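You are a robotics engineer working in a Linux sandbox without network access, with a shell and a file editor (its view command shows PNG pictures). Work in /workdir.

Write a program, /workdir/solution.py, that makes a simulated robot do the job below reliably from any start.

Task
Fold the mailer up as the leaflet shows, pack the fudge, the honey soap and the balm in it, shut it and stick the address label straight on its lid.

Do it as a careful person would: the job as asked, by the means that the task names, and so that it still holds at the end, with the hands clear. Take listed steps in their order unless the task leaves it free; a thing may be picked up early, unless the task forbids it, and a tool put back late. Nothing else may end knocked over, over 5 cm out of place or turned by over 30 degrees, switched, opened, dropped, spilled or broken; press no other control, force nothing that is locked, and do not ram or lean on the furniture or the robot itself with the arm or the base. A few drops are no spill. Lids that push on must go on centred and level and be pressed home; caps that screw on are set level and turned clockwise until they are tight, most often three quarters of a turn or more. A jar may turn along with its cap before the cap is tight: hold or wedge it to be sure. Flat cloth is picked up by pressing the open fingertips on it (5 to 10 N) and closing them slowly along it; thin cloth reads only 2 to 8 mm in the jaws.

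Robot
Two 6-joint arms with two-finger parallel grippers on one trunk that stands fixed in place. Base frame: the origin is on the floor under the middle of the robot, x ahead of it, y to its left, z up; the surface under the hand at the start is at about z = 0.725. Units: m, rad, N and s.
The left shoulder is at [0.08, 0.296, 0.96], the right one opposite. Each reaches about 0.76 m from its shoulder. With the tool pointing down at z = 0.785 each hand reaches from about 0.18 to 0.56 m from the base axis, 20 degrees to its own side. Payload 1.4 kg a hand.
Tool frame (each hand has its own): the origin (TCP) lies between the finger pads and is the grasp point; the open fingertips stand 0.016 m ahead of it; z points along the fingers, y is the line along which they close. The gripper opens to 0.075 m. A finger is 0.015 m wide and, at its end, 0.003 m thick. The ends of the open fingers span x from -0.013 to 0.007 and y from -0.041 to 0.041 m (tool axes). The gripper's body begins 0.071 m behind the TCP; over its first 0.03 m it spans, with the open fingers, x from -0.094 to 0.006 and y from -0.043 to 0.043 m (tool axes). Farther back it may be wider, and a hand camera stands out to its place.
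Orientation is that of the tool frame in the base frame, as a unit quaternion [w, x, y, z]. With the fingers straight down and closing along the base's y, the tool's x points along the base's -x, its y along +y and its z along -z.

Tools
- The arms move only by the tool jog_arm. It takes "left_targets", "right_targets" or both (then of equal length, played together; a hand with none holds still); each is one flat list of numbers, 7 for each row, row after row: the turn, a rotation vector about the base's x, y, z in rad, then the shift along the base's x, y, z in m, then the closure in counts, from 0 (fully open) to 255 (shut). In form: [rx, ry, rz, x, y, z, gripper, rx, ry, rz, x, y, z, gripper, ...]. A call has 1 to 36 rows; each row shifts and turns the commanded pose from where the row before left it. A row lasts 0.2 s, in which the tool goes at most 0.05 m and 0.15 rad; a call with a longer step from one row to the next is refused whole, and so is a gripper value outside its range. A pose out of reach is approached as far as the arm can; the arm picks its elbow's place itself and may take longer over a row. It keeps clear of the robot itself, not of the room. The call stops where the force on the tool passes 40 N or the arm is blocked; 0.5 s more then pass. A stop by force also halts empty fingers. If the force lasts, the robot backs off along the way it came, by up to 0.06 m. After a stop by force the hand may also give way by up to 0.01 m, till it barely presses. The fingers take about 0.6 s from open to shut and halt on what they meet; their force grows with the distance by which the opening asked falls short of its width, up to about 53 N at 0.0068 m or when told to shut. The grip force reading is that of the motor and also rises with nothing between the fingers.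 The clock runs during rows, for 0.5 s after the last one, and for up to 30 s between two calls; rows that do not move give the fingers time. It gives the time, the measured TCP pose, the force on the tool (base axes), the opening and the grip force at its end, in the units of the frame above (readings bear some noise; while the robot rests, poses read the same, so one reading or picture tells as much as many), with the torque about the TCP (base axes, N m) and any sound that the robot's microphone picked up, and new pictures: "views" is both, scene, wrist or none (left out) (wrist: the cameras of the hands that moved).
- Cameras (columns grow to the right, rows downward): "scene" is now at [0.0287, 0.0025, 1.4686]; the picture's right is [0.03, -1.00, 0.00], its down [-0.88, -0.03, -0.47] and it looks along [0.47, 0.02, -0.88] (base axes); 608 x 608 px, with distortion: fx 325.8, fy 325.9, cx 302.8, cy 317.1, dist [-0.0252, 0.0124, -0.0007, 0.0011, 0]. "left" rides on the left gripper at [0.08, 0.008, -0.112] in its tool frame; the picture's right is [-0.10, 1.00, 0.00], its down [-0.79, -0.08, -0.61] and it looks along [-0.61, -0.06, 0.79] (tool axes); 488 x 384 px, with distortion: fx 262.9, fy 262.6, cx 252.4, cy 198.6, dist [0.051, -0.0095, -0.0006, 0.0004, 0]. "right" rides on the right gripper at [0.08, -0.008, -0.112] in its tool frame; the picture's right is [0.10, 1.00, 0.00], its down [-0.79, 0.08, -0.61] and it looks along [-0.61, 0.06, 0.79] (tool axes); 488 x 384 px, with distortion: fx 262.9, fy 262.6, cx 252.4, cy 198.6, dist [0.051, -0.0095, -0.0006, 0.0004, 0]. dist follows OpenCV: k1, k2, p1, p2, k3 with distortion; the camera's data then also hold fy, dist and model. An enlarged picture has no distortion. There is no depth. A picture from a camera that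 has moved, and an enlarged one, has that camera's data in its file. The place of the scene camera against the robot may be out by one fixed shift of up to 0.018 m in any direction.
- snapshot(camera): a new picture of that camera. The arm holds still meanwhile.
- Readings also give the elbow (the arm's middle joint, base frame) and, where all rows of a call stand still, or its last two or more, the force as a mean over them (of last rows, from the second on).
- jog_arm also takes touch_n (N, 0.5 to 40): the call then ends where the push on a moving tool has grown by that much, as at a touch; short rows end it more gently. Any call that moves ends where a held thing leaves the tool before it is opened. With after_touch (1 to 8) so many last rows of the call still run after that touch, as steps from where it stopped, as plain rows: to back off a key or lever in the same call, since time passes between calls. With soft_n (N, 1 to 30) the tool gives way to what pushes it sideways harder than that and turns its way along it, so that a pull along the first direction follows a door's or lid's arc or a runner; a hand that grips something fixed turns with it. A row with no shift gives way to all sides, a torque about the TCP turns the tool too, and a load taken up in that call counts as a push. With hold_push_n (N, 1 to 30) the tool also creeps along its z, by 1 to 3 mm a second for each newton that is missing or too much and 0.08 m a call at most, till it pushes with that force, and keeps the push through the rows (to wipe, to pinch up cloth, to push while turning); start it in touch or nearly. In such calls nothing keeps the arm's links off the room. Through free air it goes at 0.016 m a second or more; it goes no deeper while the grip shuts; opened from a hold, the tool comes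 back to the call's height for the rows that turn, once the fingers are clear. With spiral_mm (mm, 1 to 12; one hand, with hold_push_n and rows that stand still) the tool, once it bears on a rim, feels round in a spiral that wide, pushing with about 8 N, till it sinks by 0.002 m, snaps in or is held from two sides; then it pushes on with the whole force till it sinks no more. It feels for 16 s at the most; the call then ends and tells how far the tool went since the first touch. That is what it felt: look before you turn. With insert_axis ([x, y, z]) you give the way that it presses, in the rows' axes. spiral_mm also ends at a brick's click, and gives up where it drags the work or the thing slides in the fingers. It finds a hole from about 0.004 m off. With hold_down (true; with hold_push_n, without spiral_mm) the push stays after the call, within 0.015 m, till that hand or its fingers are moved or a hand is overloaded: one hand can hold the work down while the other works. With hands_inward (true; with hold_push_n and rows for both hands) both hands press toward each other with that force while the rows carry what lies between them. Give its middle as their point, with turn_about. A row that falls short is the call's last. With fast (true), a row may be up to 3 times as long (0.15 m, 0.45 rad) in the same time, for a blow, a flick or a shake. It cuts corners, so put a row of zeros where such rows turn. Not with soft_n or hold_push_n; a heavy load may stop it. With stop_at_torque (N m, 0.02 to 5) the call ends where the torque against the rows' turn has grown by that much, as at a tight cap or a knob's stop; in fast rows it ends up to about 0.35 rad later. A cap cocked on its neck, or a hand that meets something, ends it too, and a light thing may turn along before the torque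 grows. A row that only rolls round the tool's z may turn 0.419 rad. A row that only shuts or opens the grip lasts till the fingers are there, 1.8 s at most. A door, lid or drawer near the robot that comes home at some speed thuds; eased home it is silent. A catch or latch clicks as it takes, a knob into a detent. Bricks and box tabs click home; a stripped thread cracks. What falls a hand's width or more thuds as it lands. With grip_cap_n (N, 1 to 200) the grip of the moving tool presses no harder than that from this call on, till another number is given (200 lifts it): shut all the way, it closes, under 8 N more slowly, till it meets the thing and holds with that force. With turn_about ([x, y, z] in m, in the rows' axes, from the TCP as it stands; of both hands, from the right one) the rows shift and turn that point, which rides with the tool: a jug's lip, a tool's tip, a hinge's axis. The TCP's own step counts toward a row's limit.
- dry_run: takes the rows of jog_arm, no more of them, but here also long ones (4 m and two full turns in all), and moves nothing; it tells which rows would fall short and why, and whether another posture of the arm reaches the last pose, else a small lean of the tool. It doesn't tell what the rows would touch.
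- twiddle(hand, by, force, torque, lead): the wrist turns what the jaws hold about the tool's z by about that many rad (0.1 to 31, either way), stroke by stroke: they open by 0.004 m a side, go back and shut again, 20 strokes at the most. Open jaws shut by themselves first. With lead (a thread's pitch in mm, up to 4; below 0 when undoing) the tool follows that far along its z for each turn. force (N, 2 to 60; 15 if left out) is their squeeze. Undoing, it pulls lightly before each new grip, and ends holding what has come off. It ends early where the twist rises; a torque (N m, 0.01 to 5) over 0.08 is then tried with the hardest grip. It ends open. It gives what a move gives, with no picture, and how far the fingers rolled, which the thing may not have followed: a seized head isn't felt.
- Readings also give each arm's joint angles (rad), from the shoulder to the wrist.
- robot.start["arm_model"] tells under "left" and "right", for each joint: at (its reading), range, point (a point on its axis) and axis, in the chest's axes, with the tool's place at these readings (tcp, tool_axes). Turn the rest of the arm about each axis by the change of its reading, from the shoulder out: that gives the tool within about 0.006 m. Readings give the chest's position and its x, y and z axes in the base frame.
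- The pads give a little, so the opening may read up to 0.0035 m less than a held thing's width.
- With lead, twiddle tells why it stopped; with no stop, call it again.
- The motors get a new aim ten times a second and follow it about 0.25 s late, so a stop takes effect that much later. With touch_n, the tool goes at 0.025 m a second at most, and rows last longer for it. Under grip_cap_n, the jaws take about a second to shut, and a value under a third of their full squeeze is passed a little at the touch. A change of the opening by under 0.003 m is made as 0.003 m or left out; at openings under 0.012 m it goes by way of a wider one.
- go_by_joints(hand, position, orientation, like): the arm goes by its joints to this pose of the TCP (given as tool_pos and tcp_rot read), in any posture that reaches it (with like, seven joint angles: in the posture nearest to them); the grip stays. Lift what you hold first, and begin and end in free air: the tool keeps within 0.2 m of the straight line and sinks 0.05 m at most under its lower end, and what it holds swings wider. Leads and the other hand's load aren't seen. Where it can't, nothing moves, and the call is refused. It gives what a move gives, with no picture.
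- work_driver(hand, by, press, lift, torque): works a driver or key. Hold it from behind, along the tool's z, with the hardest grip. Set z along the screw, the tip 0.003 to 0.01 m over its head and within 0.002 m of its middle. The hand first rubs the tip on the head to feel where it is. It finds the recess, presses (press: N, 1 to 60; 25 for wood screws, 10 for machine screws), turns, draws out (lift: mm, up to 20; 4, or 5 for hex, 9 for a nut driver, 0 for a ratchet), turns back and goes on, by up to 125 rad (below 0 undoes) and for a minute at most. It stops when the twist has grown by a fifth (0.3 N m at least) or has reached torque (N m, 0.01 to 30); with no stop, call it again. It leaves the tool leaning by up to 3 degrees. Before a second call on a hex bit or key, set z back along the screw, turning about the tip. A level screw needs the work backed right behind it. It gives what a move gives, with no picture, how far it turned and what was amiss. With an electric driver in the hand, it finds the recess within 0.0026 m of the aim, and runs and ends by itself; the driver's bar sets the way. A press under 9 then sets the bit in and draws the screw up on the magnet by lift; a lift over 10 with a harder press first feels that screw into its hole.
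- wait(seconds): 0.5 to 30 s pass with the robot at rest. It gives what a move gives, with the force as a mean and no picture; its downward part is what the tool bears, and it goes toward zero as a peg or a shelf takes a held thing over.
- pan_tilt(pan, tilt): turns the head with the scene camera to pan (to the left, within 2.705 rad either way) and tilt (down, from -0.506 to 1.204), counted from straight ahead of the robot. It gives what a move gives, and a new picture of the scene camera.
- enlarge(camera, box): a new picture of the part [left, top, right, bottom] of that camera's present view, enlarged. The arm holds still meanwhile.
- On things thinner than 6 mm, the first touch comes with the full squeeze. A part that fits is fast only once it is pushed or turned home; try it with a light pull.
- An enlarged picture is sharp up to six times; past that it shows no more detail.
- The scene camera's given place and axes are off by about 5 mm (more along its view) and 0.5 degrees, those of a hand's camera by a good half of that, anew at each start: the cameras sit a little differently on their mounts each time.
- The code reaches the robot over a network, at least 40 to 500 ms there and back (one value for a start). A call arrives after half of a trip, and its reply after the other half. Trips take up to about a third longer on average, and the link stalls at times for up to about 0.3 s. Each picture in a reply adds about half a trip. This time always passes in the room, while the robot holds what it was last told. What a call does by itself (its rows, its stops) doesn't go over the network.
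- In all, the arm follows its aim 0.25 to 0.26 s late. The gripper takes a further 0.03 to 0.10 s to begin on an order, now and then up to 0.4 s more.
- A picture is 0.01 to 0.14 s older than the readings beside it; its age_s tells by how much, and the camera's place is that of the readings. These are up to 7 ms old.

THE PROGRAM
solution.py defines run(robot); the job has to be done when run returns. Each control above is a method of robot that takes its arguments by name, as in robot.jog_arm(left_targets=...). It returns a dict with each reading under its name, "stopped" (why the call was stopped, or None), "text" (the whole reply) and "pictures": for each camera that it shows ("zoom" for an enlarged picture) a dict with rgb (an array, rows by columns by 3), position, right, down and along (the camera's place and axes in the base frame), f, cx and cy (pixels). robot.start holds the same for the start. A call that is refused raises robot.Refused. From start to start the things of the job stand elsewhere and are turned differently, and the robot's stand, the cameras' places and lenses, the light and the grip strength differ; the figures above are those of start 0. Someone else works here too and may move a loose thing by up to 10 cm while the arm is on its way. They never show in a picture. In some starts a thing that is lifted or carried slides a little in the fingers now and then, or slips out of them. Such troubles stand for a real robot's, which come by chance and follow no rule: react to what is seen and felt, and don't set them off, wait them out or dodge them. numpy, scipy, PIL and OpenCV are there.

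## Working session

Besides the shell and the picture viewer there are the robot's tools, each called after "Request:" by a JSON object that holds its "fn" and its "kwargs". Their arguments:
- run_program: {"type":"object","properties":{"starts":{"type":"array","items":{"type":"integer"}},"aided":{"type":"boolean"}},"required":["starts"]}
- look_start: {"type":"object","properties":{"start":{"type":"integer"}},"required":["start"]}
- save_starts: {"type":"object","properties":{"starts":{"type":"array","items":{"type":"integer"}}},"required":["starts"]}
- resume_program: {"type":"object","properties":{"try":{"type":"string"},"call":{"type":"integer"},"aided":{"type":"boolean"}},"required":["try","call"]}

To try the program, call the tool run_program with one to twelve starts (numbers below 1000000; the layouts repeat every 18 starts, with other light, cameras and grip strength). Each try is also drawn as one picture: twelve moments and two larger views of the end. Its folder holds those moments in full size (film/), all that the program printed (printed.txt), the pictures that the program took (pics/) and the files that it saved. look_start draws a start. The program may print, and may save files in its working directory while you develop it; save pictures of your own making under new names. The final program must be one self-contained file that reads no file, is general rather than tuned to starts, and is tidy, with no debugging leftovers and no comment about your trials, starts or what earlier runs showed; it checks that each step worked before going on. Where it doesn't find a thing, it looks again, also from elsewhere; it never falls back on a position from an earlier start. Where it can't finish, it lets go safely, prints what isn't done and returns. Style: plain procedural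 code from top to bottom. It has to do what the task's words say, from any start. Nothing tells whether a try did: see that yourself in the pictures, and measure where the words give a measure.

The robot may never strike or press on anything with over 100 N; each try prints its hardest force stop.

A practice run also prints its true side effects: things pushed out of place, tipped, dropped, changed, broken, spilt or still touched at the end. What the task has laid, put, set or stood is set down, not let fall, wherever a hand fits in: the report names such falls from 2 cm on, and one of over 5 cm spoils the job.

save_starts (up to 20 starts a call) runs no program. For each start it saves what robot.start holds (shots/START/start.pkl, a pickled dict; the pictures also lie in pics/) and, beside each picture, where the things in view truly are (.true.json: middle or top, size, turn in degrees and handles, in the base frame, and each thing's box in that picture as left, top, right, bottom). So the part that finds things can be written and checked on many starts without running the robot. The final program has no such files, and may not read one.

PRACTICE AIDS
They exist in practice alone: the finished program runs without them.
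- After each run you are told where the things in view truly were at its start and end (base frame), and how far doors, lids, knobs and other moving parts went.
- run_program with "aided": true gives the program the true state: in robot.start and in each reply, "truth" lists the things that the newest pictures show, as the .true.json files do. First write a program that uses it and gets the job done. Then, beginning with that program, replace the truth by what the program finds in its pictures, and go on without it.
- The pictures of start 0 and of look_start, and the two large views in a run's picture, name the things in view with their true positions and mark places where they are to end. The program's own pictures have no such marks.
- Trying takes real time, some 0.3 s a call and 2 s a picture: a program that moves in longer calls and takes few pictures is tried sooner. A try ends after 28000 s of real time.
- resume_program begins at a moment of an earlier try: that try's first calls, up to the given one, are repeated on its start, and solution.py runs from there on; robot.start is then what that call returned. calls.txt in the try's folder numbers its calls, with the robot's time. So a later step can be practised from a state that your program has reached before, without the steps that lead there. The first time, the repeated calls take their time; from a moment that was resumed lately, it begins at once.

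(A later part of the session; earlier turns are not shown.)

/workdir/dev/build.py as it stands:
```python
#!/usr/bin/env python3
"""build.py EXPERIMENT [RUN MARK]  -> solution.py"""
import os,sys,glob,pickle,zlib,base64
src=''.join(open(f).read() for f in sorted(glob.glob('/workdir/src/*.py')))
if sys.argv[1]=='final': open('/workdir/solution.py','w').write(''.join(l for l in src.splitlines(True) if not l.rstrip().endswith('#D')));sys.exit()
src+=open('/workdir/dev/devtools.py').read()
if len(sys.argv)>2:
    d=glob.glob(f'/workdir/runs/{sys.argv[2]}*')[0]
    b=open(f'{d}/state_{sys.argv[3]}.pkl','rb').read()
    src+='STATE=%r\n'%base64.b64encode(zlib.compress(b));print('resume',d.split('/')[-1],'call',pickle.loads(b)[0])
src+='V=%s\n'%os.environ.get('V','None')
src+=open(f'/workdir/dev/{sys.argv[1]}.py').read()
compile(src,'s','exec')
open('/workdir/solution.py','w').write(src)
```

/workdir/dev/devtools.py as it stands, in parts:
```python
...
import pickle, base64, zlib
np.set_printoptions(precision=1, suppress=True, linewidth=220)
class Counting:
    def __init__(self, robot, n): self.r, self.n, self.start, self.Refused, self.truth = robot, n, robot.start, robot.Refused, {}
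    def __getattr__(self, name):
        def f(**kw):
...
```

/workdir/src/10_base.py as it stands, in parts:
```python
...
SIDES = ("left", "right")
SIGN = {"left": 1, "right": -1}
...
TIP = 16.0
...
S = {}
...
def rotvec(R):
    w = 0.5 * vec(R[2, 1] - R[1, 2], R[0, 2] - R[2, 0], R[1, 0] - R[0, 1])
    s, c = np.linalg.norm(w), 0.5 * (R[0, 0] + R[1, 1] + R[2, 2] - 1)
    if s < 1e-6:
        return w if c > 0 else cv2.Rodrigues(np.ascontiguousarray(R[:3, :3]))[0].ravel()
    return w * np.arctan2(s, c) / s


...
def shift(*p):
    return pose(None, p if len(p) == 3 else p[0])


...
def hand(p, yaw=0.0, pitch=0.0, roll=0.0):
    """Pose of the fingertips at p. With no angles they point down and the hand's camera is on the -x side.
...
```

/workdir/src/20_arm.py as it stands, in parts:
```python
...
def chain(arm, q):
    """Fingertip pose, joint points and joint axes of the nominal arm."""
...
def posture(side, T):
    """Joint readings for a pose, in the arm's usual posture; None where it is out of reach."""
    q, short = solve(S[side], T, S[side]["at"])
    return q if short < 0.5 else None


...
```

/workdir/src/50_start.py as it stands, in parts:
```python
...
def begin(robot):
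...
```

Request:
{"fn": "run_program", "kwargs": {"starts": [3,4,5,6,7,8,9,10,11], "aided": true}}

```text
start 3: the program crashed; ended at 79 s after 32 calls; force stops 0; side effects: none; picture: runs/094_start3/film.png
truly, at the start (base frame, m): mailer middle [0.273, -0.121, 0.726], turned -97.0 degrees; fudge middle [0.429, 0.136, 0.734], turned -81.0 degrees; mailer inside top [0.277, -0.121, 0.728], turned -97.0 degrees; honey soap middle [0.207, 0.241, 0.734], turned 128.0 degrees; balm middle [0.36, 0.41, 0.734], turned 176.0 degrees; address label middle [0.34, -0.417, 0.8], turned -118.0 degrees; mailer back wall middle [0.36, -0.131, 0.726], turned to -0.0 degrees (shut 90.0, open 0.0); mailer lid middle [0.446, -0.141, 0.726], turned to -0.0 degrees (shut 90.0, open 0.0); mailer right back ear middle [0.345, -0.245, 0.726], turned to 0.0 degrees (shut 90.0, open 0.0); mailer left back ear middle [0.372, -0.017, 0.726], turned to 0.0 degrees (shut 90.0, open 0.0); mailer right lid wing middle [0.434, -0.246, 0.726], turned to 0.0 degrees (shut 90.0, open 0.0); mailer left lid wing middle [0.459, -0.037, 0.726], turned to 0.0 degrees (shut 90.0, open 0.0); mailer right outer wall middle [0.258, -0.245, 0.726], turned to -0.0 degrees (shut 90.0, open 0.0); mailer tuck flap middle [0.528, -0.151, 0.726], turned to -0.0 degrees (shut 90.0, open 0.0); mailer left outer wall middle [0.287, 0.003, 0.726], turned to -0.0 degrees (shut 90.0, open 0.0); mailer left inner wall middle [0.296, 0.072, 0.726], turned to 0.0 degrees (shut 90.0, open 0.0)
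truly, at the end (base frame, m): mailer middle [0.273, -0.121, 0.726], turned -97.0 degrees; fudge middle [0.429, 0.136, 0.734], turned -81.0 degrees; mailer inside top [0.277, -0.121, 0.728], turned -97.0 degrees; honey soap middle [0.207, 0.241, 0.734], turned 128.0 degrees; balm middle [0.36, 0.41, 0.734], turned 176.0 degrees; address label middle [0.34, -0.417, 0.8], turned -118.0 degrees; mailer left inner wall middle [0.296, 0.072, 0.726], turned to 0.0 degrees (shut 90.0, open 0.0); mailer left wall top middle [0.292, 0.038, 0.726], turned to 0.0 degrees (shut 90.0, open 0.0); mailer left front ear middle [0.2, 0.004, 0.726], turned to -0.0 degrees (shut 90.0, open 0.0); label feeder middle [0.376, -0.436, 0.762], turned -118.0 degrees; mailer left outer wall middle [0.287, 0.003, 0.726], turned to -0.0 degrees (shut 90.0, open 0.0); mailer left back ear middle [0.372, -0.017, 0.726], turned to 0.0 degrees (shut 90.0, open 0.0); mailer right inner wall middle [0.25, -0.313, 0.726], turned to 0.0 degrees (shut 90.0, open 0.0); mailer right wall top middle [0.254, -0.279, 0.726], turned to 0.0 degrees (shut 90.0, open 0.0); mailer right outer wall middle [0.258, -0.245, 0.726], turned to -0.0 degrees (shut 90.0, open 0.0); mailer front wall middle [0.186, -0.11, 0.726], turned to 0.0 degrees (shut 90.0, open 0.0)
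truly, parts that move: mailer back wall turns from 90 (shut) to 0 (open) degrees: -0 at the start, -0 to -0 on the way, -0 at the end; mailer lid turns from 90 (shut) to 0 (open) degrees: -0 at the start, -0 to -0 on the way, -0 at the end; mailer right back ear turns from 90 (shut) to 0 (open) degrees: 0 at the start, 0 to 0 on the way, 0 at the end; mailer left back ear turns from 90 (shut) to 0 (open) degrees: 0 at the start, 0 to 0 on the way, 0 at the end; mailer right lid wing turns from 90 (shut) to 0 (open) degrees: 0 at the start, 0 to 0 on the way, 0 at the end; mailer left lid wing turns from 90 (shut) to 0 (open) degrees: 0 at the start, 0 to 0 on the way, 0 at the end; mailer right outer wall turns from 90 (shut) to 0 (open) degrees: -0 at the start, -0 to -0 on the way, -0 at the end; mailer tuck flap turns from 90 (shut) to 0 (open) degrees: -0 at the start, -0 to -0 on the way, -0 at the end
left 8 [2.4 2.  2.3 1.1 2.8 2.1 2.2 1.6] [-0.9  0.5  0.6  1.4 -1.2 -0.3  0.6 -1.1  0.1] [15.9  0.2 -1.5] [ 2.8  0.2 -0.9]
   [SHORT] 19 right row 2 (row 2: the arm would meet the robot's body; short by 0.009 m and 0.052 rad)
   [SHORT] 20 right row 1 (row 1: the arm would meet the robot's body; short by 0.01 m and 0.105 rad)
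   [SHORT] 21 right row 1 (row 1: the arm would meet the robot's body; short by 0.012 m and 0.14 rad)
   [SHORT] 23 right row 7 (row 7: the arm would meet the robot's body; short by 0.004 m and 0.035 rad)
right 10 [2.2 1.8 1.8 1.5 4.  1.  1.3 1.3 2.  1.5] [ 0.9 -0.   0.2 -1.5  1.2  2.6 -0.2 -0.5  0.1] [ 9.7 -3.7 -1.4] [ 2.9 -0.4  1.4]
seen-true [11.8  0.4] 1.0 mounts [15.9  0.2 -1.5] [ 9.7 -3.7 -1.4]
   [SHORT] 31 left  row 6 (row 6: the arm would meet the robot's body; short by 0.017 m and 0.035 rad)
Traceback (most recent call last):
  File "solution.py", line 1459, in run
    travel({side: G}, OPEN); out[n + " wrist"] = small(snapshot(side)); break
    ~~~~~~^^^^^^^^^^^^^^^^^
  File "solution.py", line 704, in travel
    S["reply"] = S["robot"].go_by_joints(hand=side, position=(T[:3, 3] / 1e3).tolist(), like=np.insert(q, 2, 0.0).tolist(),
                 ~~~~~~~~~~~~~~~~~~~~~~~^^^^^^^^^^^^^^^^^^^^^^^^^^^^^^^^^^^^^^^^^^^^^^^^^^^^^^^^^^^^^^^^^^^^^^^^^^^^^^^^^^^
  File "solution.py", line 1364, in f
    out = getattr(self.r, name)(**kw)
Refused: it found no way there; nothing moved

start 4: the program ran to its end; ended at 80 s after 36 calls; force stops 0; side effects: none; picture: runs/094_start4/film.png
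truly, at the start (base frame, m): mailer middle [0.419, 0.044, 0.726], turned -95.0 degrees; fudge middle [0.51, 0.509, 0.734], turned 154.0 degrees; mailer inside top [0.423, 0.043, 0.728], turned -95.0 degrees; honey soap middle [0.605, 0.284, 0.734], turned 11.0 degrees; balm middle [0.405, 0.397, 0.734], turned 101.0 degrees; address label middle [0.572, -0.241, 0.8], turned -61.0 degrees; mailer right front ear middle [0.323, -0.063, 0.726], turned to -0.0 degrees (shut 90.0, open 0.0); mailer front wall middle [0.332, 0.051, 0.726], turned to 0.0 degrees (shut 90.0, open 0.0); mailer right outer wall middle [0.408, -0.081, 0.726], turned to -0.0 degrees (shut 90.0, open 0.0); mailer right wall top middle [0.405, -0.116, 0.726], turned to 0.0 degrees (shut 90.0, open 0.0); mailer right inner wall middle [0.403, -0.15, 0.726], turned to 0.0 degrees (shut 90.0, open 0.0); mailer left front ear middle [0.342, 0.166, 0.726], turned to -0.0 degrees (shut 90.0, open 0.0); mailer right back ear middle [0.496, -0.078, 0.726], turned to 0.0 degrees (shut 90.0, open 0.0); mailer back wall middle [0.507, 0.036, 0.726], turned to -0.0 degrees (shut 90.0, open 0.0); mailer left inner wall middle [0.435, 0.237, 0.726], turned to 0.0 degrees (shut 90.0, open 0.0); mailer left wall top middle [0.433, 0.203, 0.726], turned to 0.0 degrees (shut 90.0, open 0.0)
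truly, at the end (base frame, m): mailer middle [0.419, 0.044, 0.726], turned -95.0 degrees; fudge middle [0.51, 0.509, 0.734], turned 154.0 degrees; mailer inside top [0.423, 0.043, 0.728], turned -95.0 degrees; honey soap middle [0.605, 0.284, 0.734], turned 11.0 degrees; balm middle [0.405, 0.397, 0.734], turned 101.0 degrees; address label middle [0.572, -0.241, 0.8], turned -61.0 degrees; mailer left inner wall middle [0.435, 0.237, 0.726], turned to 0.0 degrees (shut 90.0, open 0.0); mailer left wall top middle [0.433, 0.203, 0.726], turned to 0.0 degrees (shut 90.0, open 0.0); mailer left front ear middle [0.342, 0.166, 0.726], turned to -0.0 degrees (shut 90.0, open 0.0); mailer left outer wall middle [0.43, 0.168, 0.726], turned to -0.0 degrees (shut 90.0, open 0.0); mailer right inner wall middle [0.403, -0.15, 0.726], turned to 0.0 degrees (shut 90.0, open 0.0)
truly, parts that move: mailer right front ear turns from 90 (shut) to 0 (open) degrees: -0 at the start, -0 to -0 on the way, -0 at the end; mailer front wall turns from 90 (shut) to 0 (open) degrees: 0 at the start, 0 to 0 on the way, 0 at the end; mailer right outer wall turns from 90 (shut) to 0 (open) degrees: -0 at the start, -0 to -0 on the way, -0 at the end; mailer right wall top turns from 90 (shut) to 0 (open) degrees: 0 at the start, 0 to 0 on the way, 0 at the end; mailer right inner wall turns from 90 (shut) to 0 (open) degrees: 0 at the start, 0 to 0 on the way, 0 at the end; mailer left front ear turns from 90 (shut) to 0 (open) degrees: -0 at the start, -0 to -0 on the way, -0 at the end; mailer right back ear turns from 90 (shut) to 0 (open) degrees: 0 at the start, 0 to 0 on the way, 0 at the end; mailer back wall turns from 90 (shut) to 0 (open) degrees: -0 at the start, -0 to -0 on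 the way, -0 at the end
left 9 [2.5 2.9 1.7 0.7 2.  2.  1.3 1.8 1.2] [ 1.3 -0.4  0.  -0.   0.4  1.9  0.4  0.1 -0.1] [18.2 18.5 -0.9] [1.  0.5 3.3]
right 7 [1.7 1.3 1.  1.3 1.3 2.4 1. ] [-1.1  0.1  0.7  0.8 -1.8  1.4 -0.6 -0.6 -0.1] [12.1 12.2  0. ] [0.9 0.1 0.4]
seen-true [12.7  9. ] -1.0 mounts [18.2 18.5 -0.9] [12.1 12.2  0. ]

start 5: the program ran to its end; ended at 82 s after 40 calls; force stops 0; side effects: none; picture: runs/094_start5/film.png
truly, at the start (base frame, m): mailer middle [0.306, -0.028, 0.726], turned -120.0 degrees; fudge middle [0.445, 0.267, 0.734], turned 16.0 degrees; mailer inside top [0.309, -0.03, 0.728], turned -120.0 degrees; honey soap middle [0.288, 0.272, 0.734], turned 141.0 degrees; balm middle [0.5, 0.152, 0.734], turned 79.0 degrees; address label middle [0.359, -0.339, 0.8], turned -110.0 degrees; mailer back wall middle [0.382, -0.072, 0.726], turned to -0.0 degrees (shut 90.0, open 0.0); mailer right back ear middle [0.323, -0.171, 0.726], turned to 0.0 degrees (shut 90.0, open 0.0); mailer right outer wall middle [0.243, -0.137, 0.726], turned to -0.0 degrees (shut 90.0, open 0.0); mailer front wall middle [0.23, 0.016, 0.726], turned to 0.0 degrees (shut 90.0, open 0.0); mailer lid middle [0.457, -0.116, 0.726], turned to -0.0 degrees (shut 90.0, open 0.0); mailer right wall top middle [0.226, -0.167, 0.726], turned to 0.0 degrees (shut 90.0, open 0.0); mailer left back ear middle [0.438, 0.028, 0.726], turned to 0.0 degrees (shut 90.0, open 0.0); mailer right front ear middle [0.173, -0.084, 0.726], turned to -0.0 degrees (shut 90.0, open 0.0); mailer right lid wing middle [0.404, -0.207, 0.726], turned to 0.0 degrees (shut 90.0, open 0.0); mailer left outer wall middle [0.368, 0.08, 0.726], turned to -0.0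 degrees (shut 90.0, open 0.0)
truly, at the end (base frame, m): mailer middle [0.306, -0.028, 0.726], turned -120.0 degrees; fudge middle [0.445, 0.267, 0.734], turned 16.0 degrees; mailer inside top [0.309, -0.03, 0.728], turned -120.0 degrees; honey soap middle [0.288, 0.272, 0.734], turned 141.0 degrees; balm middle [0.5, 0.152, 0.734], turned 79.0 degrees; address label middle [0.359, -0.339, 0.8], turned -110.0 degrees; label feeder middle [0.397, -0.353, 0.762], turned -110.0 degrees; mailer right inner wall middle [0.209, -0.196, 0.726], turned to 0.0 degrees (shut 90.0, open 0.0); mailer right lid wing middle [0.404, -0.207, 0.726], turned to 0.0 degrees (shut 90.0, open 0.0); mailer right back ear middle [0.323, -0.171, 0.726], turned to 0.0 degrees (shut 90.0, open 0.0); mailer right wall top middle [0.226, -0.167, 0.726], turned to 0.0 degrees (shut 90.0, open 0.0); mailer right outer wall middle [0.243, -0.137, 0.726], turned to -0.0 degrees (shut 90.0, open 0.0); mailer left inner wall middle [0.403, 0.14, 0.726], turned to 0.0 degrees (shut 90.0, open 0.0)
truly, parts that move: mailer back wall turns from 90 (shut) to 0 (open) degrees: -0 at the start, -0 to -0 on the way, -0 at the end; mailer right back ear turns from 90 (shut) to 0 (open) degrees: 0 at the start, 0 to 0 on the way, 0 at the end; mailer right outer wall turns from 90 (shut) to 0 (open) degrees: -0 at the start, -0 to -0 on the way, -0 at the end; mailer front wall turns from 90 (shut) to 0 (open) degrees: 0 at the start, 0 to 0 on the way, 0 at the end; mailer lid turns from 90 (shut) to 0 (open) degrees: -0 at the start, -0 to -0 on the way, -0 at the end; mailer right wall top turns from 90 (shut) to 0 (open) degrees: 0 at the start, 0 to 0 on the way, 0 at the end; mailer left back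 ear turns from 90 (shut) to 0 (open) degrees: 0 at the start, 0 to 0 on the way, 0 at the end; mailer right front ear turns from 90 (shut) to 0 (open) degrees: -0 at the start, -0 to -0 on the way, -0 at the end
left 10 [1.4 2.5 1.7 0.5 1.6 1.6 3.  1.5 2.6 1.2] [-0.4  0.8  0.  -0.6 -1.9  2.   0.7 -1.1  0. ] [19.6  6.6  1.5] [ 0.3 -0.6 -0.1]
right 10 [1.8 1.8 2.6 1.2 0.9 0.8 1.2 2.5 2.1 2.4] [ 0.2  0.2  0.5 -1.5  1.  -0.8 -0.4 -0.8  0. ] [17.2  3.2 -0.5] [0.9 3.9 3.3]
seen-true [20.7  1. ] 0.0 mounts [19.6  6.6  1.5] [17.2  3.2 -0.5]

start 6: the program ran to its end; ended at 79 s after 41 calls; force stops 0; side effects: none; picture: runs/094_start6/film.png
truly, at the start (base frame, m): mailer middle [0.248, 0.053, 0.726], turned -102.0 degrees; fudge middle [0.497, 0.289, 0.734], turned -84.0 degrees; mailer inside top [0.252, 0.052, 0.728], turned -102.0 degrees; honey soap middle [0.257, 0.349, 0.734], turned 101.0 degrees; balm middle [0.32, 0.455, 0.734], turned 98.0 degrees; address label middle [0.489, -0.233, 0.8], turned -116.0 degrees; mailer right outer wall middle [0.221, -0.069, 0.726], turned to -0.0 degrees (shut 90.0, open 0.0); mailer right back ear middle [0.307, -0.078, 0.726], turned to 0.0 degrees (shut 90.0, open 0.0); mailer back wall middle [0.334, 0.034, 0.726], turned to -0.0 degrees (shut 90.0, open 0.0); mailer right wall top middle [0.213, -0.103, 0.726], turned to 0.0 degrees (shut 90.0, open 0.0); mailer front wall middle [0.162, 0.072, 0.726], turned to 0.0 degrees (shut 90.0, open 0.0); mailer left inner wall middle [0.289, 0.243, 0.726], turned to 0.0 degrees (shut 90.0, open 0.0); mailer right inner wall middle [0.206, -0.136, 0.726], turned to 0.0 degrees (shut 90.0, open 0.0); mailer right lid wing middle [0.396, -0.087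, 0.726], turned to 0.0 degrees (shut 90.0, open 0.0); mailer lid middle [0.418, 0.015, 0.726], turned to -0.0 degrees (shut 90.0, open 0.0); mailer left wall top middle [0.282, 0.209, 0.726], turned to 0.0 degrees (shut 90.0, open 0.0)
truly, at the end (base frame, m): mailer middle [0.248, 0.053, 0.726], turned -102.0 degrees; fudge middle [0.497, 0.289, 0.734], turned -84.0 degrees; mailer inside top [0.252, 0.052, 0.728], turned -102.0 degrees; honey soap middle [0.257, 0.349, 0.734], turned 101.0 degrees; balm middle [0.32, 0.455, 0.734], turned 98.0 degrees; address label middle [0.489, -0.233, 0.8], turned -116.0 degrees; mailer left inner wall middle [0.289, 0.243, 0.726], turned to 0.0 degrees (shut 90.0, open 0.0); mailer left wall top middle [0.282, 0.209, 0.726], turned to 0.0 degrees (shut 90.0, open 0.0); mailer left outer wall middle [0.275, 0.175, 0.726], turned to -0.0 degrees (shut 90.0, open 0.0); label feeder middle [0.526, -0.25, 0.762], turned -116.0 degrees; mailer left front ear middle [0.188, 0.184, 0.726], turned to -0.0 degrees (shut 90.0, open 0.0); mailer left back ear middle [0.357, 0.147, 0.726], turned to 0.0 degrees (shut 90.0, open 0.0); mailer right inner wall middle [0.206, -0.136, 0.726], turned to 0.0 degrees (shut 90.0, open 0.0)
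truly, parts that move: mailer right outer wall turns from 90 (shut) to 0 (open) degrees: -0 at the start, -0 to -0 on the way, -0 at the end; mailer right back ear turns from 90 (shut) to 0 (open) degrees: 0 at the start, 0 to 0 on the way, 0 at the end; mailer back wall turns from 90 (shut) to 0 (open) degrees: -0 at the start, -0 to -0 on the way, -0 at the end; mailer right wall top turns from 90 (shut) to 0 (open) degrees: 0 at the start, 0 to 0 on the way, 0 at the end; mailer front wall turns from 90 (shut) to 0 (open) degrees: 0 at the start, 0 to 0 on the way, 0 at the end; mailer left inner wall turns from 90 (shut) to 0 (open) degrees: 0 at the start, 0 to 0 on the way, 0 at the end; mailer right inner wall turns from 90 (shut) to 0 (open) degrees: 0 at the start, 0 to 0 on the way, 0 at the end; mailer right lid wing turns from 90 (shut) to 0 (open) degrees: 0 at the start, 0 to 0 on the way, 0 at the end
   [SHORT] 9 left  row 6 (row 6: the arm would meet the robot's body; short by 0.016 m and 0.105 rad)
   [SHORT] 10 left  row 2 (row 2: the arm would meet the robot's body; short by 0.001 m and 0.07 rad)
left 9 [2.2 1.8 2.2 1.4 1.7 0.8 1.4 3.1 1.6] [-0.1  0.2 -0.1  0.3  0.5 -0.4  0.3 -0.9  0. ] [10.1  0.3 -3. ] [-2.   1.   2.1]
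   [SHORT] 21 right row 6 (row 6: the arm would meet the robot's body; short by 0.018 m and 0.14 rad)
   [SHORT] 22 right row 1 (row 1: the arm would meet the robot's body; short by 0.002 m and 0.105 rad)
right 7 [2.4 1.2 2.  0.9 1.4 1.4 1.4] [ 0.5 -0.   0.3 -4.3  0.6  1.6 -0.2 -0.7  0.1] [-4.2 -1.8 -0.2] [ 1.3 -1.4  2.9]
seen-true [10.3  1.7] -0.0 mounts [10.1  0.3 -3. ] [-4.2 -1.8 -0.2]

start 7: the program ran to its end; ended at 76 s after 40 calls; force stops 0; side effects: none; picture: runs/094_start7/film.png
truly, at the start (base frame, m): mailer middle [0.317, -0.015, 0.726], turned -88.0 degrees; fudge middle [0.572, 0.225, 0.734], turned -130.0 degrees; mailer inside top [0.321, -0.015, 0.728], turned -88.0 degrees; honey soap middle [0.409, 0.222, 0.734], turned 0.0 degrees; balm middle [0.288, 0.313, 0.734], turned -154.0 degrees; address label middle [0.557, -0.433, 0.8], turned -54.0 degrees; mailer left inner wall middle [0.311, 0.179, 0.726], turned to 0.0 degrees (shut 90.0, open 0.0); mailer left wall top middle [0.312, 0.145, 0.726], turned to 0.0 degrees (shut 90.0, open 0.0); mailer right outer wall middle [0.321, -0.14, 0.726], turned to -0.0 degrees (shut 90.0, open 0.0); mailer left outer wall middle [0.313, 0.11, 0.726], turned to -0.0 degrees (shut 90.0, open 0.0); mailer right back ear middle [0.407, -0.127, 0.726], turned to 0.0 degrees (shut 90.0, open 0.0); mailer back wall middle [0.405, -0.012, 0.726], turned to -0.0 degrees (shut 90.0, open 0.0); mailer right wall top middle [0.322, -0.174, 0.726], turned to 0.0 degrees (shut 90.0, open 0.0); mailer left back ear middle [0.4, 0.103, 0.726], turned to 0.0 degrees (shut 90.0, open 0.0); mailer right front ear middle [0.234, -0.132, 0.726], turned to -0.0 degrees (shut 90.0, open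 0.0); mailer front wall middle [0.23, -0.017, 0.726], turned to 0.0 degrees (shut 90.0, open 0.0)
truly, at the end (base frame, m): mailer middle [0.317, -0.015, 0.726], turned -88.0 degrees; fudge middle [0.572, 0.225, 0.734], turned -130.0 degrees; mailer inside top [0.321, -0.015, 0.728], turned -88.0 degrees; honey soap middle [0.409, 0.222, 0.734], turned 0.0 degrees; balm middle [0.288, 0.313, 0.734], turned -154.0 degrees; address label middle [0.557, -0.433, 0.8], turned -54.0 degrees; mailer right inner wall middle [0.323, -0.209, 0.726], turned to 0.0 degrees (shut 90.0, open 0.0); label feeder middle [0.59, -0.409, 0.762], turned -54.0 degrees; mailer right wall top middle [0.322, -0.174, 0.726], turned to 0.0 degrees (shut 90.0, open 0.0); mailer left inner wall middle [0.311, 0.179, 0.726], turned to 0.0 degrees (shut 90.0, open 0.0); mailer right outer wall middle [0.321, -0.14, 0.726], turned to -0.0 degrees (shut 90.0, open 0.0); mailer left wall top middle [0.312, 0.145, 0.726], turned to 0.0 degrees (shut 90.0, open 0.0); mailer right front ear middle [0.234, -0.132, 0.726], turned to -0.0 degrees (shut 90.0, open 0.0)
truly, parts that move: mailer left inner wall turns from 90 (shut) to 0 (open) degrees: 0 at the start, 0 to 0 on the way, 0 at the end; mailer left wall top turns from 90 (shut) to 0 (open) degrees: 0 at the start, 0 to 0 on the way, 0 at the end; mailer right outer wall turns from 90 (shut) to 0 (open) degrees: -0 at the start, -0 to -0 on the way, -0 at the end; mailer left outer wall turns from 90 (shut) to 0 (open) degrees: -0 at the start, -0 to -0 on the way, -0 at the end; mailer right back ear turns from 90 (shut) to 0 (open) degrees: 0 at the start, 0 to 0 on the way, 0 at the end; mailer back wall turns from 90 (shut) to 0 (open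) degrees: -0 at the start, -0 to -0 on the way, -0 at the end; mailer right wall top turns from 90 (shut) to 0 (open) degrees: 0 at the start, 0 to 0 on the way, 0 at the end; mailer left back ear turns from 90 (shut) to 0 (open) degrees: 0 at the start, 0 to 0 on the way, 0 at the end
left 10 [2.7 2.1 2.1 0.6 1.6 0.9 2.5 1.7 3.3 2. ] [-0.6 -0.1  0.5  2.1  1.6 -0.7  0.6 -0.4  0.1] [ 10.3 -11.8  -2.7] [0.8 0.5 2.4]
right 10 [1.9 1.6 2.4 1.2 1.4 0.6 1.5 2.3 2.8 2.5] [ 1.2  0.7  0.9  0.8 -0.5  1.3 -0.4 -1.2  0.1] [ 21.8 -12.3  -0.2] [0.1 1.  4.3]
seen-true [ 5.9 -5.1] 1.0 mounts [ 10.3 -11.8  -2.7] [ 21.8 -12.3  -0.2]

start 8: the program ran to its end; ended at 84 s after 39 calls; force stops 0; side effects: none; picture: runs/094_start8/film.png
truly, at the start (base frame, m): mailer middle [0.393, 0.075, 0.726], turned -116.0 degrees; fudge middle [0.512, 0.471, 0.734], turned -160.0 degrees; mailer inside top [0.396, 0.074, 0.728], turned -116.0 degrees; honey soap middle [0.35, 0.381, 0.734], turned -101.0 degrees; balm middle [0.55, 0.348, 0.734], turned 62.0 degrees; address label middle [0.494, -0.265, 0.8], turned -121.0 degrees; mailer right wall top middle [0.323, -0.069, 0.726], turned to 0.0 degrees (shut 90.0, open 0.0); mailer right front ear middle [0.265, 0.009, 0.726], turned to -0.0 degrees (shut 90.0, open 0.0); mailer right outer wall middle [0.338, -0.037, 0.726], turned to -0.0 degrees (shut 90.0, open 0.0); mailer right inner wall middle [0.308, -0.1, 0.726], turned to 0.0 degrees (shut 90.0, open 0.0); mailer right back ear middle [0.421, -0.066, 0.726], turned to 0.0 degrees (shut 90.0, open 0.0); mailer front wall middle [0.314, 0.113, 0.726], turned to 0.0 degrees (shut 90.0, open 0.0); mailer left front ear middle [0.365, 0.216, 0.726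], turned to -0.0 degrees (shut 90.0, open 0.0); mailer back wall middle [0.472, 0.037, 0.726], turned to -0.0 degrees (shut 90.0, open 0.0); mailer left wall top middle [0.462, 0.219, 0.726], turned to 0.0 degrees (shut 90.0, open 0.0); mailer left inner wall middle [0.477, 0.25, 0.726], turned to 0.0 degrees (shut 90.0, open 0.0)
truly, at the end (base frame, m): mailer middle [0.393, 0.075, 0.726], turned -116.0 degrees; fudge middle [0.512, 0.471, 0.734], turned -160.0 degrees; mailer inside top [0.396, 0.074, 0.728], turned -116.0 degrees; honey soap middle [0.35, 0.381, 0.734], turned -101.0 degrees; balm middle [0.55, 0.348, 0.734], turned 62.0 degrees; address label middle [0.494, -0.265, 0.8], turned -121.0 degrees; mailer left front ear middle [0.365, 0.216, 0.726], turned to -0.0 degrees (shut 90.0, open 0.0); mailer left inner wall middle [0.477, 0.25, 0.726], turned to 0.0 degrees (shut 90.0, open 0.0); label feeder middle [0.529, -0.286, 0.762], turned -121.0 degrees; mailer left wall top middle [0.462, 0.219, 0.726], turned to 0.0 degrees (shut 90.0, open 0.0); mailer left outer wall middle [0.447, 0.188, 0.726], turned to -0.0 degrees (shut 90.0, open 0.0); mailer front wall middle [0.314, 0.113, 0.726], turned to 0.0 degrees (shut 90.0, open 0.0)
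truly, parts that move: mailer right wall top turns from 90 (shut) to 0 (open) degrees: 0 at the start, 0 to 0 on the way, 0 at the end; mailer right front ear turns from 90 (shut) to 0 (open) degrees: -0 at the start, -0 to -0 on the way, -0 at the end; mailer right outer wall turns from 90 (shut) to 0 (open) degrees: -0 at the start, -0 to -0 on the way, -0 at the end; mailer right inner wall turns from 90 (shut) to 0 (open) degrees: 0 at the start, 0 to 0 on the way, 0 at the end; mailer right back ear turns from 90 (shut) to 0 (open) degrees: 0 at the start, 0 to 0 on the way, 0 at the end; mailer front wall turns from 90 (shut) to 0 (open) degrees: 0 at the start, 0 to 0 on the way, 0 at the end; mailer left front ear turns from 90 (shut) to 0 (open) degrees: -0 at the start, -0 to -0 on the way, -0 at the end; mailer back wall turns from 90 (shut) to 0 (open) degrees: -0 at the start, -0 to -0 on the way, -0 at the end
left 10 [3.7 2.7 1.3 1.2 3.1 2.8 2.3 2.  3.  1.3] [-1.7  0.1  0.1  4.   0.5  0.6  0.5 -0.2  0.1] [14.  -0.7 -2.3] [ 3.1 -0.4  3.7]
right 9 [14.6  1.7  1.9  2.6  1.9  2.1  2.1  2.8  1.5] [ 0.9 -0.1  0.   5.4 -1.5 -0.6 -0.1 -0.1  0.1] [35.8 -2.1 -2.1] [ 1.1 -1.1  6.6]
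seen-true [3.2 9.9] 2.0 mounts [14.  -0.7 -2.3] [35.8 -2.1 -2.1]

start 9: the program ran to its end; ended at 82 s after 41 calls; force stops 0; side effects: none; picture: runs/094_start9/film.png
truly, at the start (base frame, m): mailer middle [0.238, 0.126, 0.726], turned -107.0 degrees; fudge middle [0.485, 0.291, 0.734], turned -143.0 degrees; mailer inside top [0.242, 0.125, 0.728], turned -107.0 degrees; honey soap middle [0.392, 0.468, 0.734], turned -57.0 degrees; balm middle [0.295, 0.441, 0.734], turned 144.0 degrees; address label middle [0.39, -0.19, 0.8], turned -124.0 degrees; mailer right back ear middle [0.288, -0.009, 0.726], turned to 0.0 degrees (shut 90.0, open 0.0); mailer right outer wall middle [0.202, 0.007, 0.726], turned to -0.0 degrees (shut 90.0, open 0.0); mailer right wall top middle [0.192, -0.027, 0.726], turned to 0.0 degrees (shut 90.0, open 0.0); mailer right lid wing middle [0.375, -0.025, 0.726], turned to 0.0 degrees (shut 90.0, open 0.0); mailer right inner wall middle [0.182, -0.06, 0.726], turned to 0.0 degrees (shut 90.0, open 0.0); mailer back wall middle [0.322, 0.101, 0.726], turned to -0.0 degrees (shut 90.0, open 0.0); mailer left inner wall middle [0.294, 0.312, 0.726], turned to 0.0 degrees (shut 90.0, open 0.0); mailer lid middle [0.405, 0.076, 0.726], turned to -0.0 degrees (shut 90.0, open 0.0); mailer left wall top middle [0.284, 0.279, 0.726], turned to 0.0 degrees (shut 90.0, open 0.0); mailer front wall middle [0.154, 0.152, 0.726], turned to 0.0 degrees (shut 90.0, open 0.0)
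truly, at the end (base frame, m): mailer middle [0.238, 0.126, 0.726], turned -107.0 degrees; fudge middle [0.485, 0.291, 0.734], turned -143.0 degrees; mailer inside top [0.242, 0.125, 0.728], turned -107.0 degrees; honey soap middle [0.392, 0.468, 0.734], turned -57.0 degrees; balm middle [0.295, 0.441, 0.734], turned 144.0 degrees; address label middle [0.39, -0.19, 0.8], turned -124.0 degrees; mailer left inner wall middle [0.294, 0.312, 0.726], turned to 0.0 degrees (shut 90.0, open 0.0); mailer left wall top middle [0.284, 0.279, 0.726], turned to 0.0 degrees (shut 90.0, open 0.0); mailer left outer wall middle [0.274, 0.246, 0.726], turned to -0.0 degrees (shut 90.0, open 0.0); mailer left front ear middle [0.188, 0.261, 0.726], turned to -0.0 degrees (shut 90.0, open 0.0); mailer left back ear middle [0.354, 0.212, 0.726], turned to 0.0 degrees (shut 90.0, open 0.0); label feeder middle [0.423, -0.212, 0.762], turned -124.0 degrees; mailer left lid wing middle [0.436, 0.177, 0.726], turned to 0.0 degrees (shut 90.0, open 0.0); mailer front wall middle [0.154, 0.152, 0.726], turned to 0.0 degrees (shut 90.0, open 0.0)
truly, parts that move: mailer right back ear turns from 90 (shut) to 0 (open) degrees: 0 at the start, 0 to 0 on the way, 0 at the end; mailer right outer wall turns from 90 (shut) to 0 (open) degrees: -0 at the start, -0 to -0 on the way, -0 at the end; mailer right wall top turns from 90 (shut) to 0 (open) degrees: 0 at the start, 0 to 0 on the way, 0 at the end; mailer right lid wing turns from 90 (shut) to 0 (open) degrees: 0 at the start, 0 to 0 on the way, 0 at the end; mailer right inner wall turns from 90 (shut) to 0 (open) degrees: 0 at the start, 0 to 0 on the way, 0 at the end; mailer back wall turns from 90 (shut) to 0 (open) degrees: -0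 at the start, -0 to -0 on the way, -0 at the end; mailer left inner wall turns from 90 (shut) to 0 (open) degrees: 0 at the start, 0 to 0 on the way, 0 at the end; mailer lid turns from 90 (shut) to 0 (open) degrees: -0 at the start, -0 to -0 on the way, -0 at the end
   [SHORT] 7 left  row 6 (row 6: the arm would meet the robot's body; short by 0.018 m and 0.122 rad)
   [SHORT] 10 left  row 1 (row 1: the arm would meet the robot's body; short by 0.007 m and 0.052 rad)
   [SHORT] 11 left  row 1 (row 1: the arm would meet the robot's body; short by 0.015 m and 0.122 rad)
   [SHORT] 12 left  row 1 (row 1: the arm would meet the robot's body; short by 0.014 m and 0.14 rad)
   [SHORT] 13 left  row 1 (row 1: the arm would meet the robot's body; short by 0.014 m and 0.122 rad)
   [SHORT] 14 left  row 1 (row 1: the arm would meet the robot's body; short by 0.017 m and 0.105 rad)
left 11 [4.  3.3 2.  1.9 2.1 2.  1.  0.8 1.  1.  1. ] [ 1.3  0.4 -0.4  1.7 -0.1 -2.5  0.1 -1.1 -0.1] [14.6 21.  -4.8] [ 2.1 -1.1 -6.9]
   [SHORT] 22 right row 4 (row 4: the arm would meet the robot's body; short by 0.012 m and 0.07 rad)
right 7 [2.1 1.8 1.  2.6 0.5 1.9 1.1] [-2.   0.9  0.   1.6 -2.6  3.9 -0.8 -0.8 -0.2] [ 2.5 14.9 -0.9] [0.3 1.2 9.3]
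seen-true [ 4.7 17.6] -1.0 mounts [14.6 21.  -4.8] [ 2.5 14.9 -0.9]

start 10: the program crashed; ended at 62 s after 22 calls; force stops 0; side effects: none; picture: runs/094_start10/film.png
truly, at the start (base frame, m): mailer middle [0.356, 0.037, 0.726], turned -87.0 degrees; fudge middle [0.516, 0.345, 0.734], turned 92.0 degrees; mailer inside top [0.36, 0.037, 0.728], turned -87.0 degrees; honey soap middle [0.426, 0.271, 0.734], turned 115.0 degrees; balm middle [0.246, 0.252, 0.734], turned 143.0 degrees; address label middle [0.521, -0.294, 0.8], turned -111.0 degrees; mailer right front ear middle [0.276, -0.082, 0.726], turned to -0.0 degrees (shut 90.0, open 0.0); mailer front wall middle [0.269, 0.033, 0.726], turned to 0.0 degrees (shut 90.0, open 0.0); mailer right outer wall middle [0.363, -0.088, 0.726], turned to -0.0 degrees (shut 90.0, open 0.0); mailer right wall top middle [0.365, -0.122, 0.726], turned to 0.0 degrees (shut 90.0, open 0.0); mailer right inner wall middle [0.366, -0.157, 0.726], turned to 0.0 degrees (shut 90.0, open 0.0); mailer left inner wall middle [0.346, 0.231, 0.726], turned to 0.0 degrees (shut 90.0, open 0.0); mailer left wall top middle [0.348, 0.197, 0.726], turned to 0.0 degrees (shut 90.0, open 0.0); mailer left outer wall middle [0.35, 0.162, 0.726], turned to -0.0 degrees (shut 90.0, open 0.0); mailer left front ear middle [0.264, 0.148, 0.726], turned to -0.0 degrees (shut 90.0, open 0.0); mailer right back ear middle [0.449, -0.073, 0.726], turned to 0.0 degrees (shut 90.0, open 0.0)
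truly, at the end (base frame, m): mailer middle [0.356, 0.037, 0.726], turned -87.0 degrees; fudge middle [0.516, 0.345, 0.734], turned 92.0 degrees; mailer inside top [0.36, 0.037, 0.728], turned -87.0 degrees; honey soap middle [0.426, 0.271, 0.734], turned 115.0 degrees; balm middle [0.246, 0.252, 0.734], turned 143.0 degrees; address label middle [0.521, -0.294, 0.8], turned -111.0 degrees; mailer back wall middle [0.444, 0.042, 0.726], turned to -0.0 degrees (shut 90.0, open 0.0); mailer front wall middle [0.269, 0.033, 0.726], turned to 0.0 degrees (shut 90.0, open 0.0); mailer right outer wall middle [0.363, -0.088, 0.726], turned to -0.0 degrees (shut 90.0, open 0.0); mailer left outer wall middle [0.35, 0.162, 0.726], turned to -0.0 degrees (shut 90.0, open 0.0); mailer right back ear middle [0.449, -0.073, 0.726], turned to 0.0 degrees (shut 90.0, open 0.0); mailer left back ear middle [0.437, 0.157, 0.726], turned to 0.0 degrees (shut 90.0, open 0.0); mailer right front ear middle [0.276, -0.082, 0.726], turned to -0.0 degrees (shut 90.0, open 0.0); mailer right wall top middle [0.365, -0.122, 0.726], turned to 0.0 degrees (shut 90.0, open 0.0); mailer left front ear middle [0.264, 0.148, 0.726], turned to -0.0 degrees (shut 90.0, open 0.0); mailer lid middle [0.53, 0.046, 0.726], turned to -0.0 degrees (shut 90.0, open 0.0)
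truly, parts that move: mailer right front ear turns from 90 (shut) to 0 (open) degrees: -0 at the start, -0 to -0 on the way, -0 at the end; mailer front wall turns from 90 (shut) to 0 (open) degrees: 0 at the start, 0 to 0 on the way, 0 at the end; mailer right outer wall turns from 90 (shut) to 0 (open) degrees: -0 at the start, -0 to -0 on the way, -0 at the end; mailer right wall top turns from 90 (shut) to 0 (open) degrees: 0 at the start, 0 to 0 on the way, 0 at the end; mailer right inner wall turns from 90 (shut) to 0 (open) degrees: 0 at the start, 0 to 0 on the way, 0 at the end; mailer left inner wall turns from 90 (shut) to 0 (open) degrees: 0 at the start, 0 to 0 on the way, 0 at the end; mailer left wall top turns from 90 (shut) to 0 (open) degrees: 0 at the start, 0 to 0 on the way, 0 at the end; mailer left outer wall turns from 90 (shut) to 0 (open) degrees: -0 at the start, -0 to -0 on the way, -0 at the end
left 10 [2.4 2.6 2.2 1.9 0.9 1.1 1.7 2.9 2.8 1.8] [-0.1 -0.3  0.6  3.2 -1.8 -0.8  0.4 -0.2  0. ] [24.3 -2.8 -1.5] [ 2.4  2.9 -2. ]
Traceback (most recent call last):
  File "solution.py", line 1443, in run
    for s in SIDES: calibrate(s)
                    ~~~~~~~~~^^^
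  File "solution.py", line 754, in calibrate
    reply = go(side, T, speed=220, settle=1, views="wrist")
  File "solution.py", line 296, in go
    return move({side: path}, **options)
  File "solution.py", line 244, in move
    plans = {side: waypoints(side, path, speed) for side, path in paths.items()}
                   ~~~~~~~~~^^^^^^^^^^^^^^^^^^^
  File "solution.py", line 236, in waypoints
    raise Failed(f"the {side} hand cannot reach {np.round(goal[:3, 3])}")
<run_path>.Failed: the right hand cannot reach [403. -16. 835.]

start 11: the program ran to its end; ended at 88 s after 40 calls; force stops 0; side effects: none; picture: runs/094_start11/film.png
truly, at the start (base frame, m): mailer middle [0.336, -0.063, 0.726], turned -81.0 degrees; fudge middle [0.367, 0.269, 0.734], turned 179.0 degrees; mailer inside top [0.34, -0.063, 0.728], turned -81.0 degrees; honey soap middle [0.537, 0.207, 0.734], turned -98.0 degrees; balm middle [0.405, 0.376, 0.734], turned -27.0 degrees; address label middle [0.537, -0.329, 0.8], turned -75.0 degrees; mailer left inner wall middle [0.306, 0.128, 0.726], turned to 0.0 degrees (shut 90.0, open 0.0); mailer left wall top middle [0.311, 0.095, 0.726], turned to 0.0 degrees (shut 90.0, open 0.0); mailer left outer wall middle [0.317, 0.06, 0.726], turned to -0.0 degrees (shut 90.0, open 0.0); mailer left back ear middle [0.404, 0.064, 0.726], turned to 0.0 degrees (shut 90.0, open 0.0); mailer front wall middle [0.25, -0.077, 0.726], turned to 0.0 degrees (shut 90.0, open 0.0); mailer left lid wing middle [0.492, 0.068, 0.726], turned to 0.0 degrees (shut 90.0, open 0.0); mailer left front ear middle [0.233, 0.037, 0.726], turned to -0.0 degrees (shut 90.0, open 0.0); mailer right front ear middle [0.269, -0.19, 0.726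], turned to -0.0 degrees (shut 90.0, open 0.0); mailer right outer wall middle [0.356, -0.187, 0.726], turned to -0.0 degrees (shut 90.0, open 0.0); mailer back wall middle [0.423, -0.05, 0.726], turned to -0.0 degrees (shut 90.0, open 0.0)
truly, at the end (base frame, m): mailer middle [0.336, -0.063, 0.726], turned -81.0 degrees; fudge middle [0.367, 0.269, 0.734], turned 179.0 degrees; mailer inside top [0.34, -0.063, 0.728], turned -81.0 degrees; honey soap middle [0.537, 0.207, 0.734], turned -98.0 degrees; balm middle [0.405, 0.376, 0.734], turned -27.0 degrees; address label middle [0.537, -0.329, 0.8], turned -75.0 degrees; mailer right inner wall middle [0.366, -0.255, 0.726], turned to 0.0 degrees (shut 90.0, open 0.0); mailer right wall top middle [0.361, -0.221, 0.726], turned to 0.0 degrees (shut 90.0, open 0.0); mailer right front ear middle [0.269, -0.19, 0.726], turned to -0.0 degrees (shut 90.0, open 0.0); label feeder middle [0.577, -0.319, 0.762], turned -75.0 degrees; mailer right outer wall middle [0.356, -0.187, 0.726], turned to -0.0 degrees (shut 90.0, open 0.0); mailer left inner wall middle [0.306, 0.128, 0.726], turned to 0.0 degrees (shut 90.0, open 0.0); mailer right back ear middle [0.44, -0.163, 0.726], turned to 0.0 degrees (shut 90.0, open 0.0)
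truly, parts that move: mailer left inner wall turns from 90 (shut) to 0 (open) degrees: 0 at the start, 0 to 0 on the way, 0 at the end; mailer left wall top turns from 90 (shut) to 0 (open) degrees: 0 at the start, 0 to 0 on the way, 0 at the end; mailer left outer wall turns from 90 (shut) to 0 (open) degrees: -0 at the start, -0 to -0 on the way, -0 at the end; mailer left back ear turns from 90 (shut) to 0 (open) degrees: 0 at the start, 0 to 0 on the way, 0 at the end; mailer front wall turns from 90 (shut) to 0 (open) degrees: 0 at the start, 0 to 0 on the way, 0 at the end; mailer left lid wing turns from 90 (shut) to 0 (open) degrees: 0 at the start, 0 to 0 on the way, 0 at the end; mailer left front ear turns from 90 (shut) to 0 (open) degrees: -0 at the start, -0 to -0 on the way, -0 at the end; mailer right front ear turns from 90 (shut) to 0 (open) degrees: -0 at the start, -0 to -0 on the way, -0 at the end
left 10 [0.9 0.8 2.7 1.1 1.9 1.4 2.3 1.7 3.1 1.5] [-0.3  0.1  0.1  0.8 -1.1  2.   0.5 -0.4  0. ] [7.  7.7 0.3] [-0.1  2.4 -5.8]
right 10 [1.6 1.9 2.3 1.4 2.  1.8 1.2 0.9 1.7 2.5] [-0.3  0.3  0.3  1.3 -1.9 -1.  -0.6 -0.7 -0. ] [10.   1.7 -1.1] [-1.3 -1.7  0.7]
seen-true [2.4 4.6] 0.0 mounts [7.  7.7 0.3] [10.   1.7 -1.1]
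```

```bash
cd /workdir; python - <<'E'
s=open('/workdir/dev/devtools.py').read()
s=s.replace("np.set_printoptions(precision=1, suppress=True, linewidth=220)\n","""np.set_printoptions(precision=1, suppress=True, linewidth=220)
_log, say = open("log.txt", "w", buffering=1), print
def print(*a, **k): say(*a, **k, file=_log)
""")
open('/workdir/dev/devtools.py','w').write(s)
E
cat > dev/p.sh <<'E'
#!/bin/bash
# print a run's log, short: p.sh LINES WIDTH [RUNGLOB]
d=$(ls -d /workdir/runs/${3:-}* | tail -1); cat $d/log.txt | cut -c1-${2:-210} | head -${1:-70}
E
cat > dev/s2.py <<'E'
def run(robot):
    robot = Counting(robot, 0)
    begin(robot)
    rng, out = np.random.default_rng(1), []
    while len(out) < 700:
        side = SIDES[len(out) % 2]; arm = S[side]
        T = hand((rng.uniform(150, 330), SIGN[side] * rng.uniform(-100, 500), rng.uniform(735, 900)), rng.uniform(-130, 130), rng.uniform(-20, 60), rng.uniform(-50, 50))
        q = posture(side, T)
        if q is None: continue
        start = posture(side, hand((400, T[1, 3], 860), 0, 0)) if False else arm["aim"]
        qs = [start + s * (q - start) for s in np.linspace(0, 1, 37)[1:] ** 0.7]
        sent, flat = arm["sent"], []
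        for k in qs:
            P = chain(arm, k)[0] @ shift(0, 0, -TIP)
            flat += [*map(float, rotvec(P[:3, :3] @ sent[:3, :3].T)), *map(float, (P[:3, 3] - sent[:3, 3]) / 1e3), 255.0]; sent = P
        try: r = robot.r.dry_run(**{side + "_targets": flat})
        except robot.Refused as e: continue
        out.append((side, np.array(qs), r["text"]))
    pickle.dump((out, {s: S[s] for s in SIDES}), open("probe.pkl", "wb"))
E
python dev/build.py s2
```

```text
(no output)
```

Request:
{"fn": "run_program", "kwargs": {"starts": [0], "aided": true}}

```text
start 0: the program ran to its end; ended at 116 s after 703 calls; force stops 0; side effects: none; picture: runs/095_start0/film.png
truly, at the start (base frame, m): mailer middle [0.406, -0.031, 0.726], turned -90.0 degrees; fudge middle [0.55, 0.192, 0.734], turned 158.0 degrees; mailer inside top [0.41, -0.031, 0.728], turned -90.0 degrees; honey soap middle [0.38, 0.367, 0.734], turned -55.0 degrees; balm middle [0.502, 0.295, 0.734], turned 175.0 degrees; address label middle [0.464, -0.336, 0.8], turned -123.0 degrees; mailer left inner wall middle [0.405, 0.164, 0.726], turned to 0.0 degrees (shut 90.0, open 0.0); mailer left wall top middle [0.405, 0.129, 0.726], turned to 0.0 degrees (shut 90.0, open 0.0); mailer left outer wall middle [0.406, 0.094, 0.726], turned to -0.0 degrees (shut 90.0, open 0.0); label feeder middle [0.498, -0.358, 0.762], turned -123.0 degrees; mailer left front ear middle [0.319, 0.084, 0.726], turned to -0.0 degrees (shut 90.0, open 0.0); mailer left back ear middle [0.492, 0.085, 0.726], turned to 0.0 degrees (shut 90.0, open 0.0); mailer left lid wing middle [0.58, 0.075, 0.726], turned to 0.0 degrees (shut 90.0, open 0.0); mailer front wall middle [0.318, -0.031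, 0.726], turned to 0.0 degrees (shut 90.0, open 0.0); mailer right inner wall middle [0.406, -0.225, 0.726], turned to 0.0 degrees (shut 90.0, open 0.0); mailer back wall middle [0.494, -0.03, 0.726], turned to -0.0 degrees (shut 90.0, open 0.0)
truly, at the end (base frame, m): mailer middle [0.406, -0.031, 0.726], turned -90.0 degrees; fudge middle [0.55, 0.192, 0.734], turned 158.0 degrees; mailer inside top [0.41, -0.031, 0.728], turned -90.0 degrees; honey soap middle [0.38, 0.367, 0.734], turned -55.0 degrees; balm middle [0.502, 0.295, 0.734], turned 175.0 degrees; address label middle [0.464, -0.336, 0.8], turned -123.0 degrees; label feeder middle [0.498, -0.358, 0.762], turned -123.0 degrees; mailer right inner wall middle [0.406, -0.225, 0.726], turned to 0.0 degrees (shut 90.0, open 0.0); mailer right wall top middle [0.406, -0.19, 0.726], turned to 0.0 degrees (shut 90.0, open 0.0); mailer left inner wall middle [0.405, 0.164, 0.726], turned to 0.0 degrees (shut 90.0, open 0.0); mailer right front ear middle [0.319, -0.146, 0.726], turned to -0.0 degrees (shut 90.0, open 0.0); mailer right outer wall middle [0.406, -0.156, 0.726], turned to -0.0 degrees (shut 90.0, open 0.0); mailer left wall top middle [0.405, 0.129, 0.726], turned to 0.0 degrees (shut 90.0, open 0.0)
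truly, parts that move: mailer left inner wall turns from 90 (shut) to 0 (open) degrees: 0 at the start, 0 to 0 on the way, 0 at the end; mailer left wall top turns from 90 (shut) to 0 (open) degrees: 0 at the start, 0 to 0 on the way, 0 at the end; mailer left outer wall turns from 90 (shut) to 0 (open) degrees: -0 at the start, -0 to -0 on the way, -0 at the end; mailer left front ear turns from 90 (shut) to 0 (open) degrees: -0 at the start, -0 to -0 on the way, -0 at the end; mailer left back ear turns from 90 (shut) to 0 (open) degrees: 0 at the start, 0 to 0 on the way, 0 at the end; mailer left lid wing turns from 90 (shut) to 0 (open) degrees: 0 at the start, 0 to 0 on the way, 0 at the end; mailer front wall turns from 90 (shut) to 0 (open) degrees: 0 at the start, 0 to 0 on the way, 0 at the end; mailer right inner wall turns from 90 (shut) to 0 (open) degrees: 0 at the start, 0 to 0 on the way, 0 at the end
```

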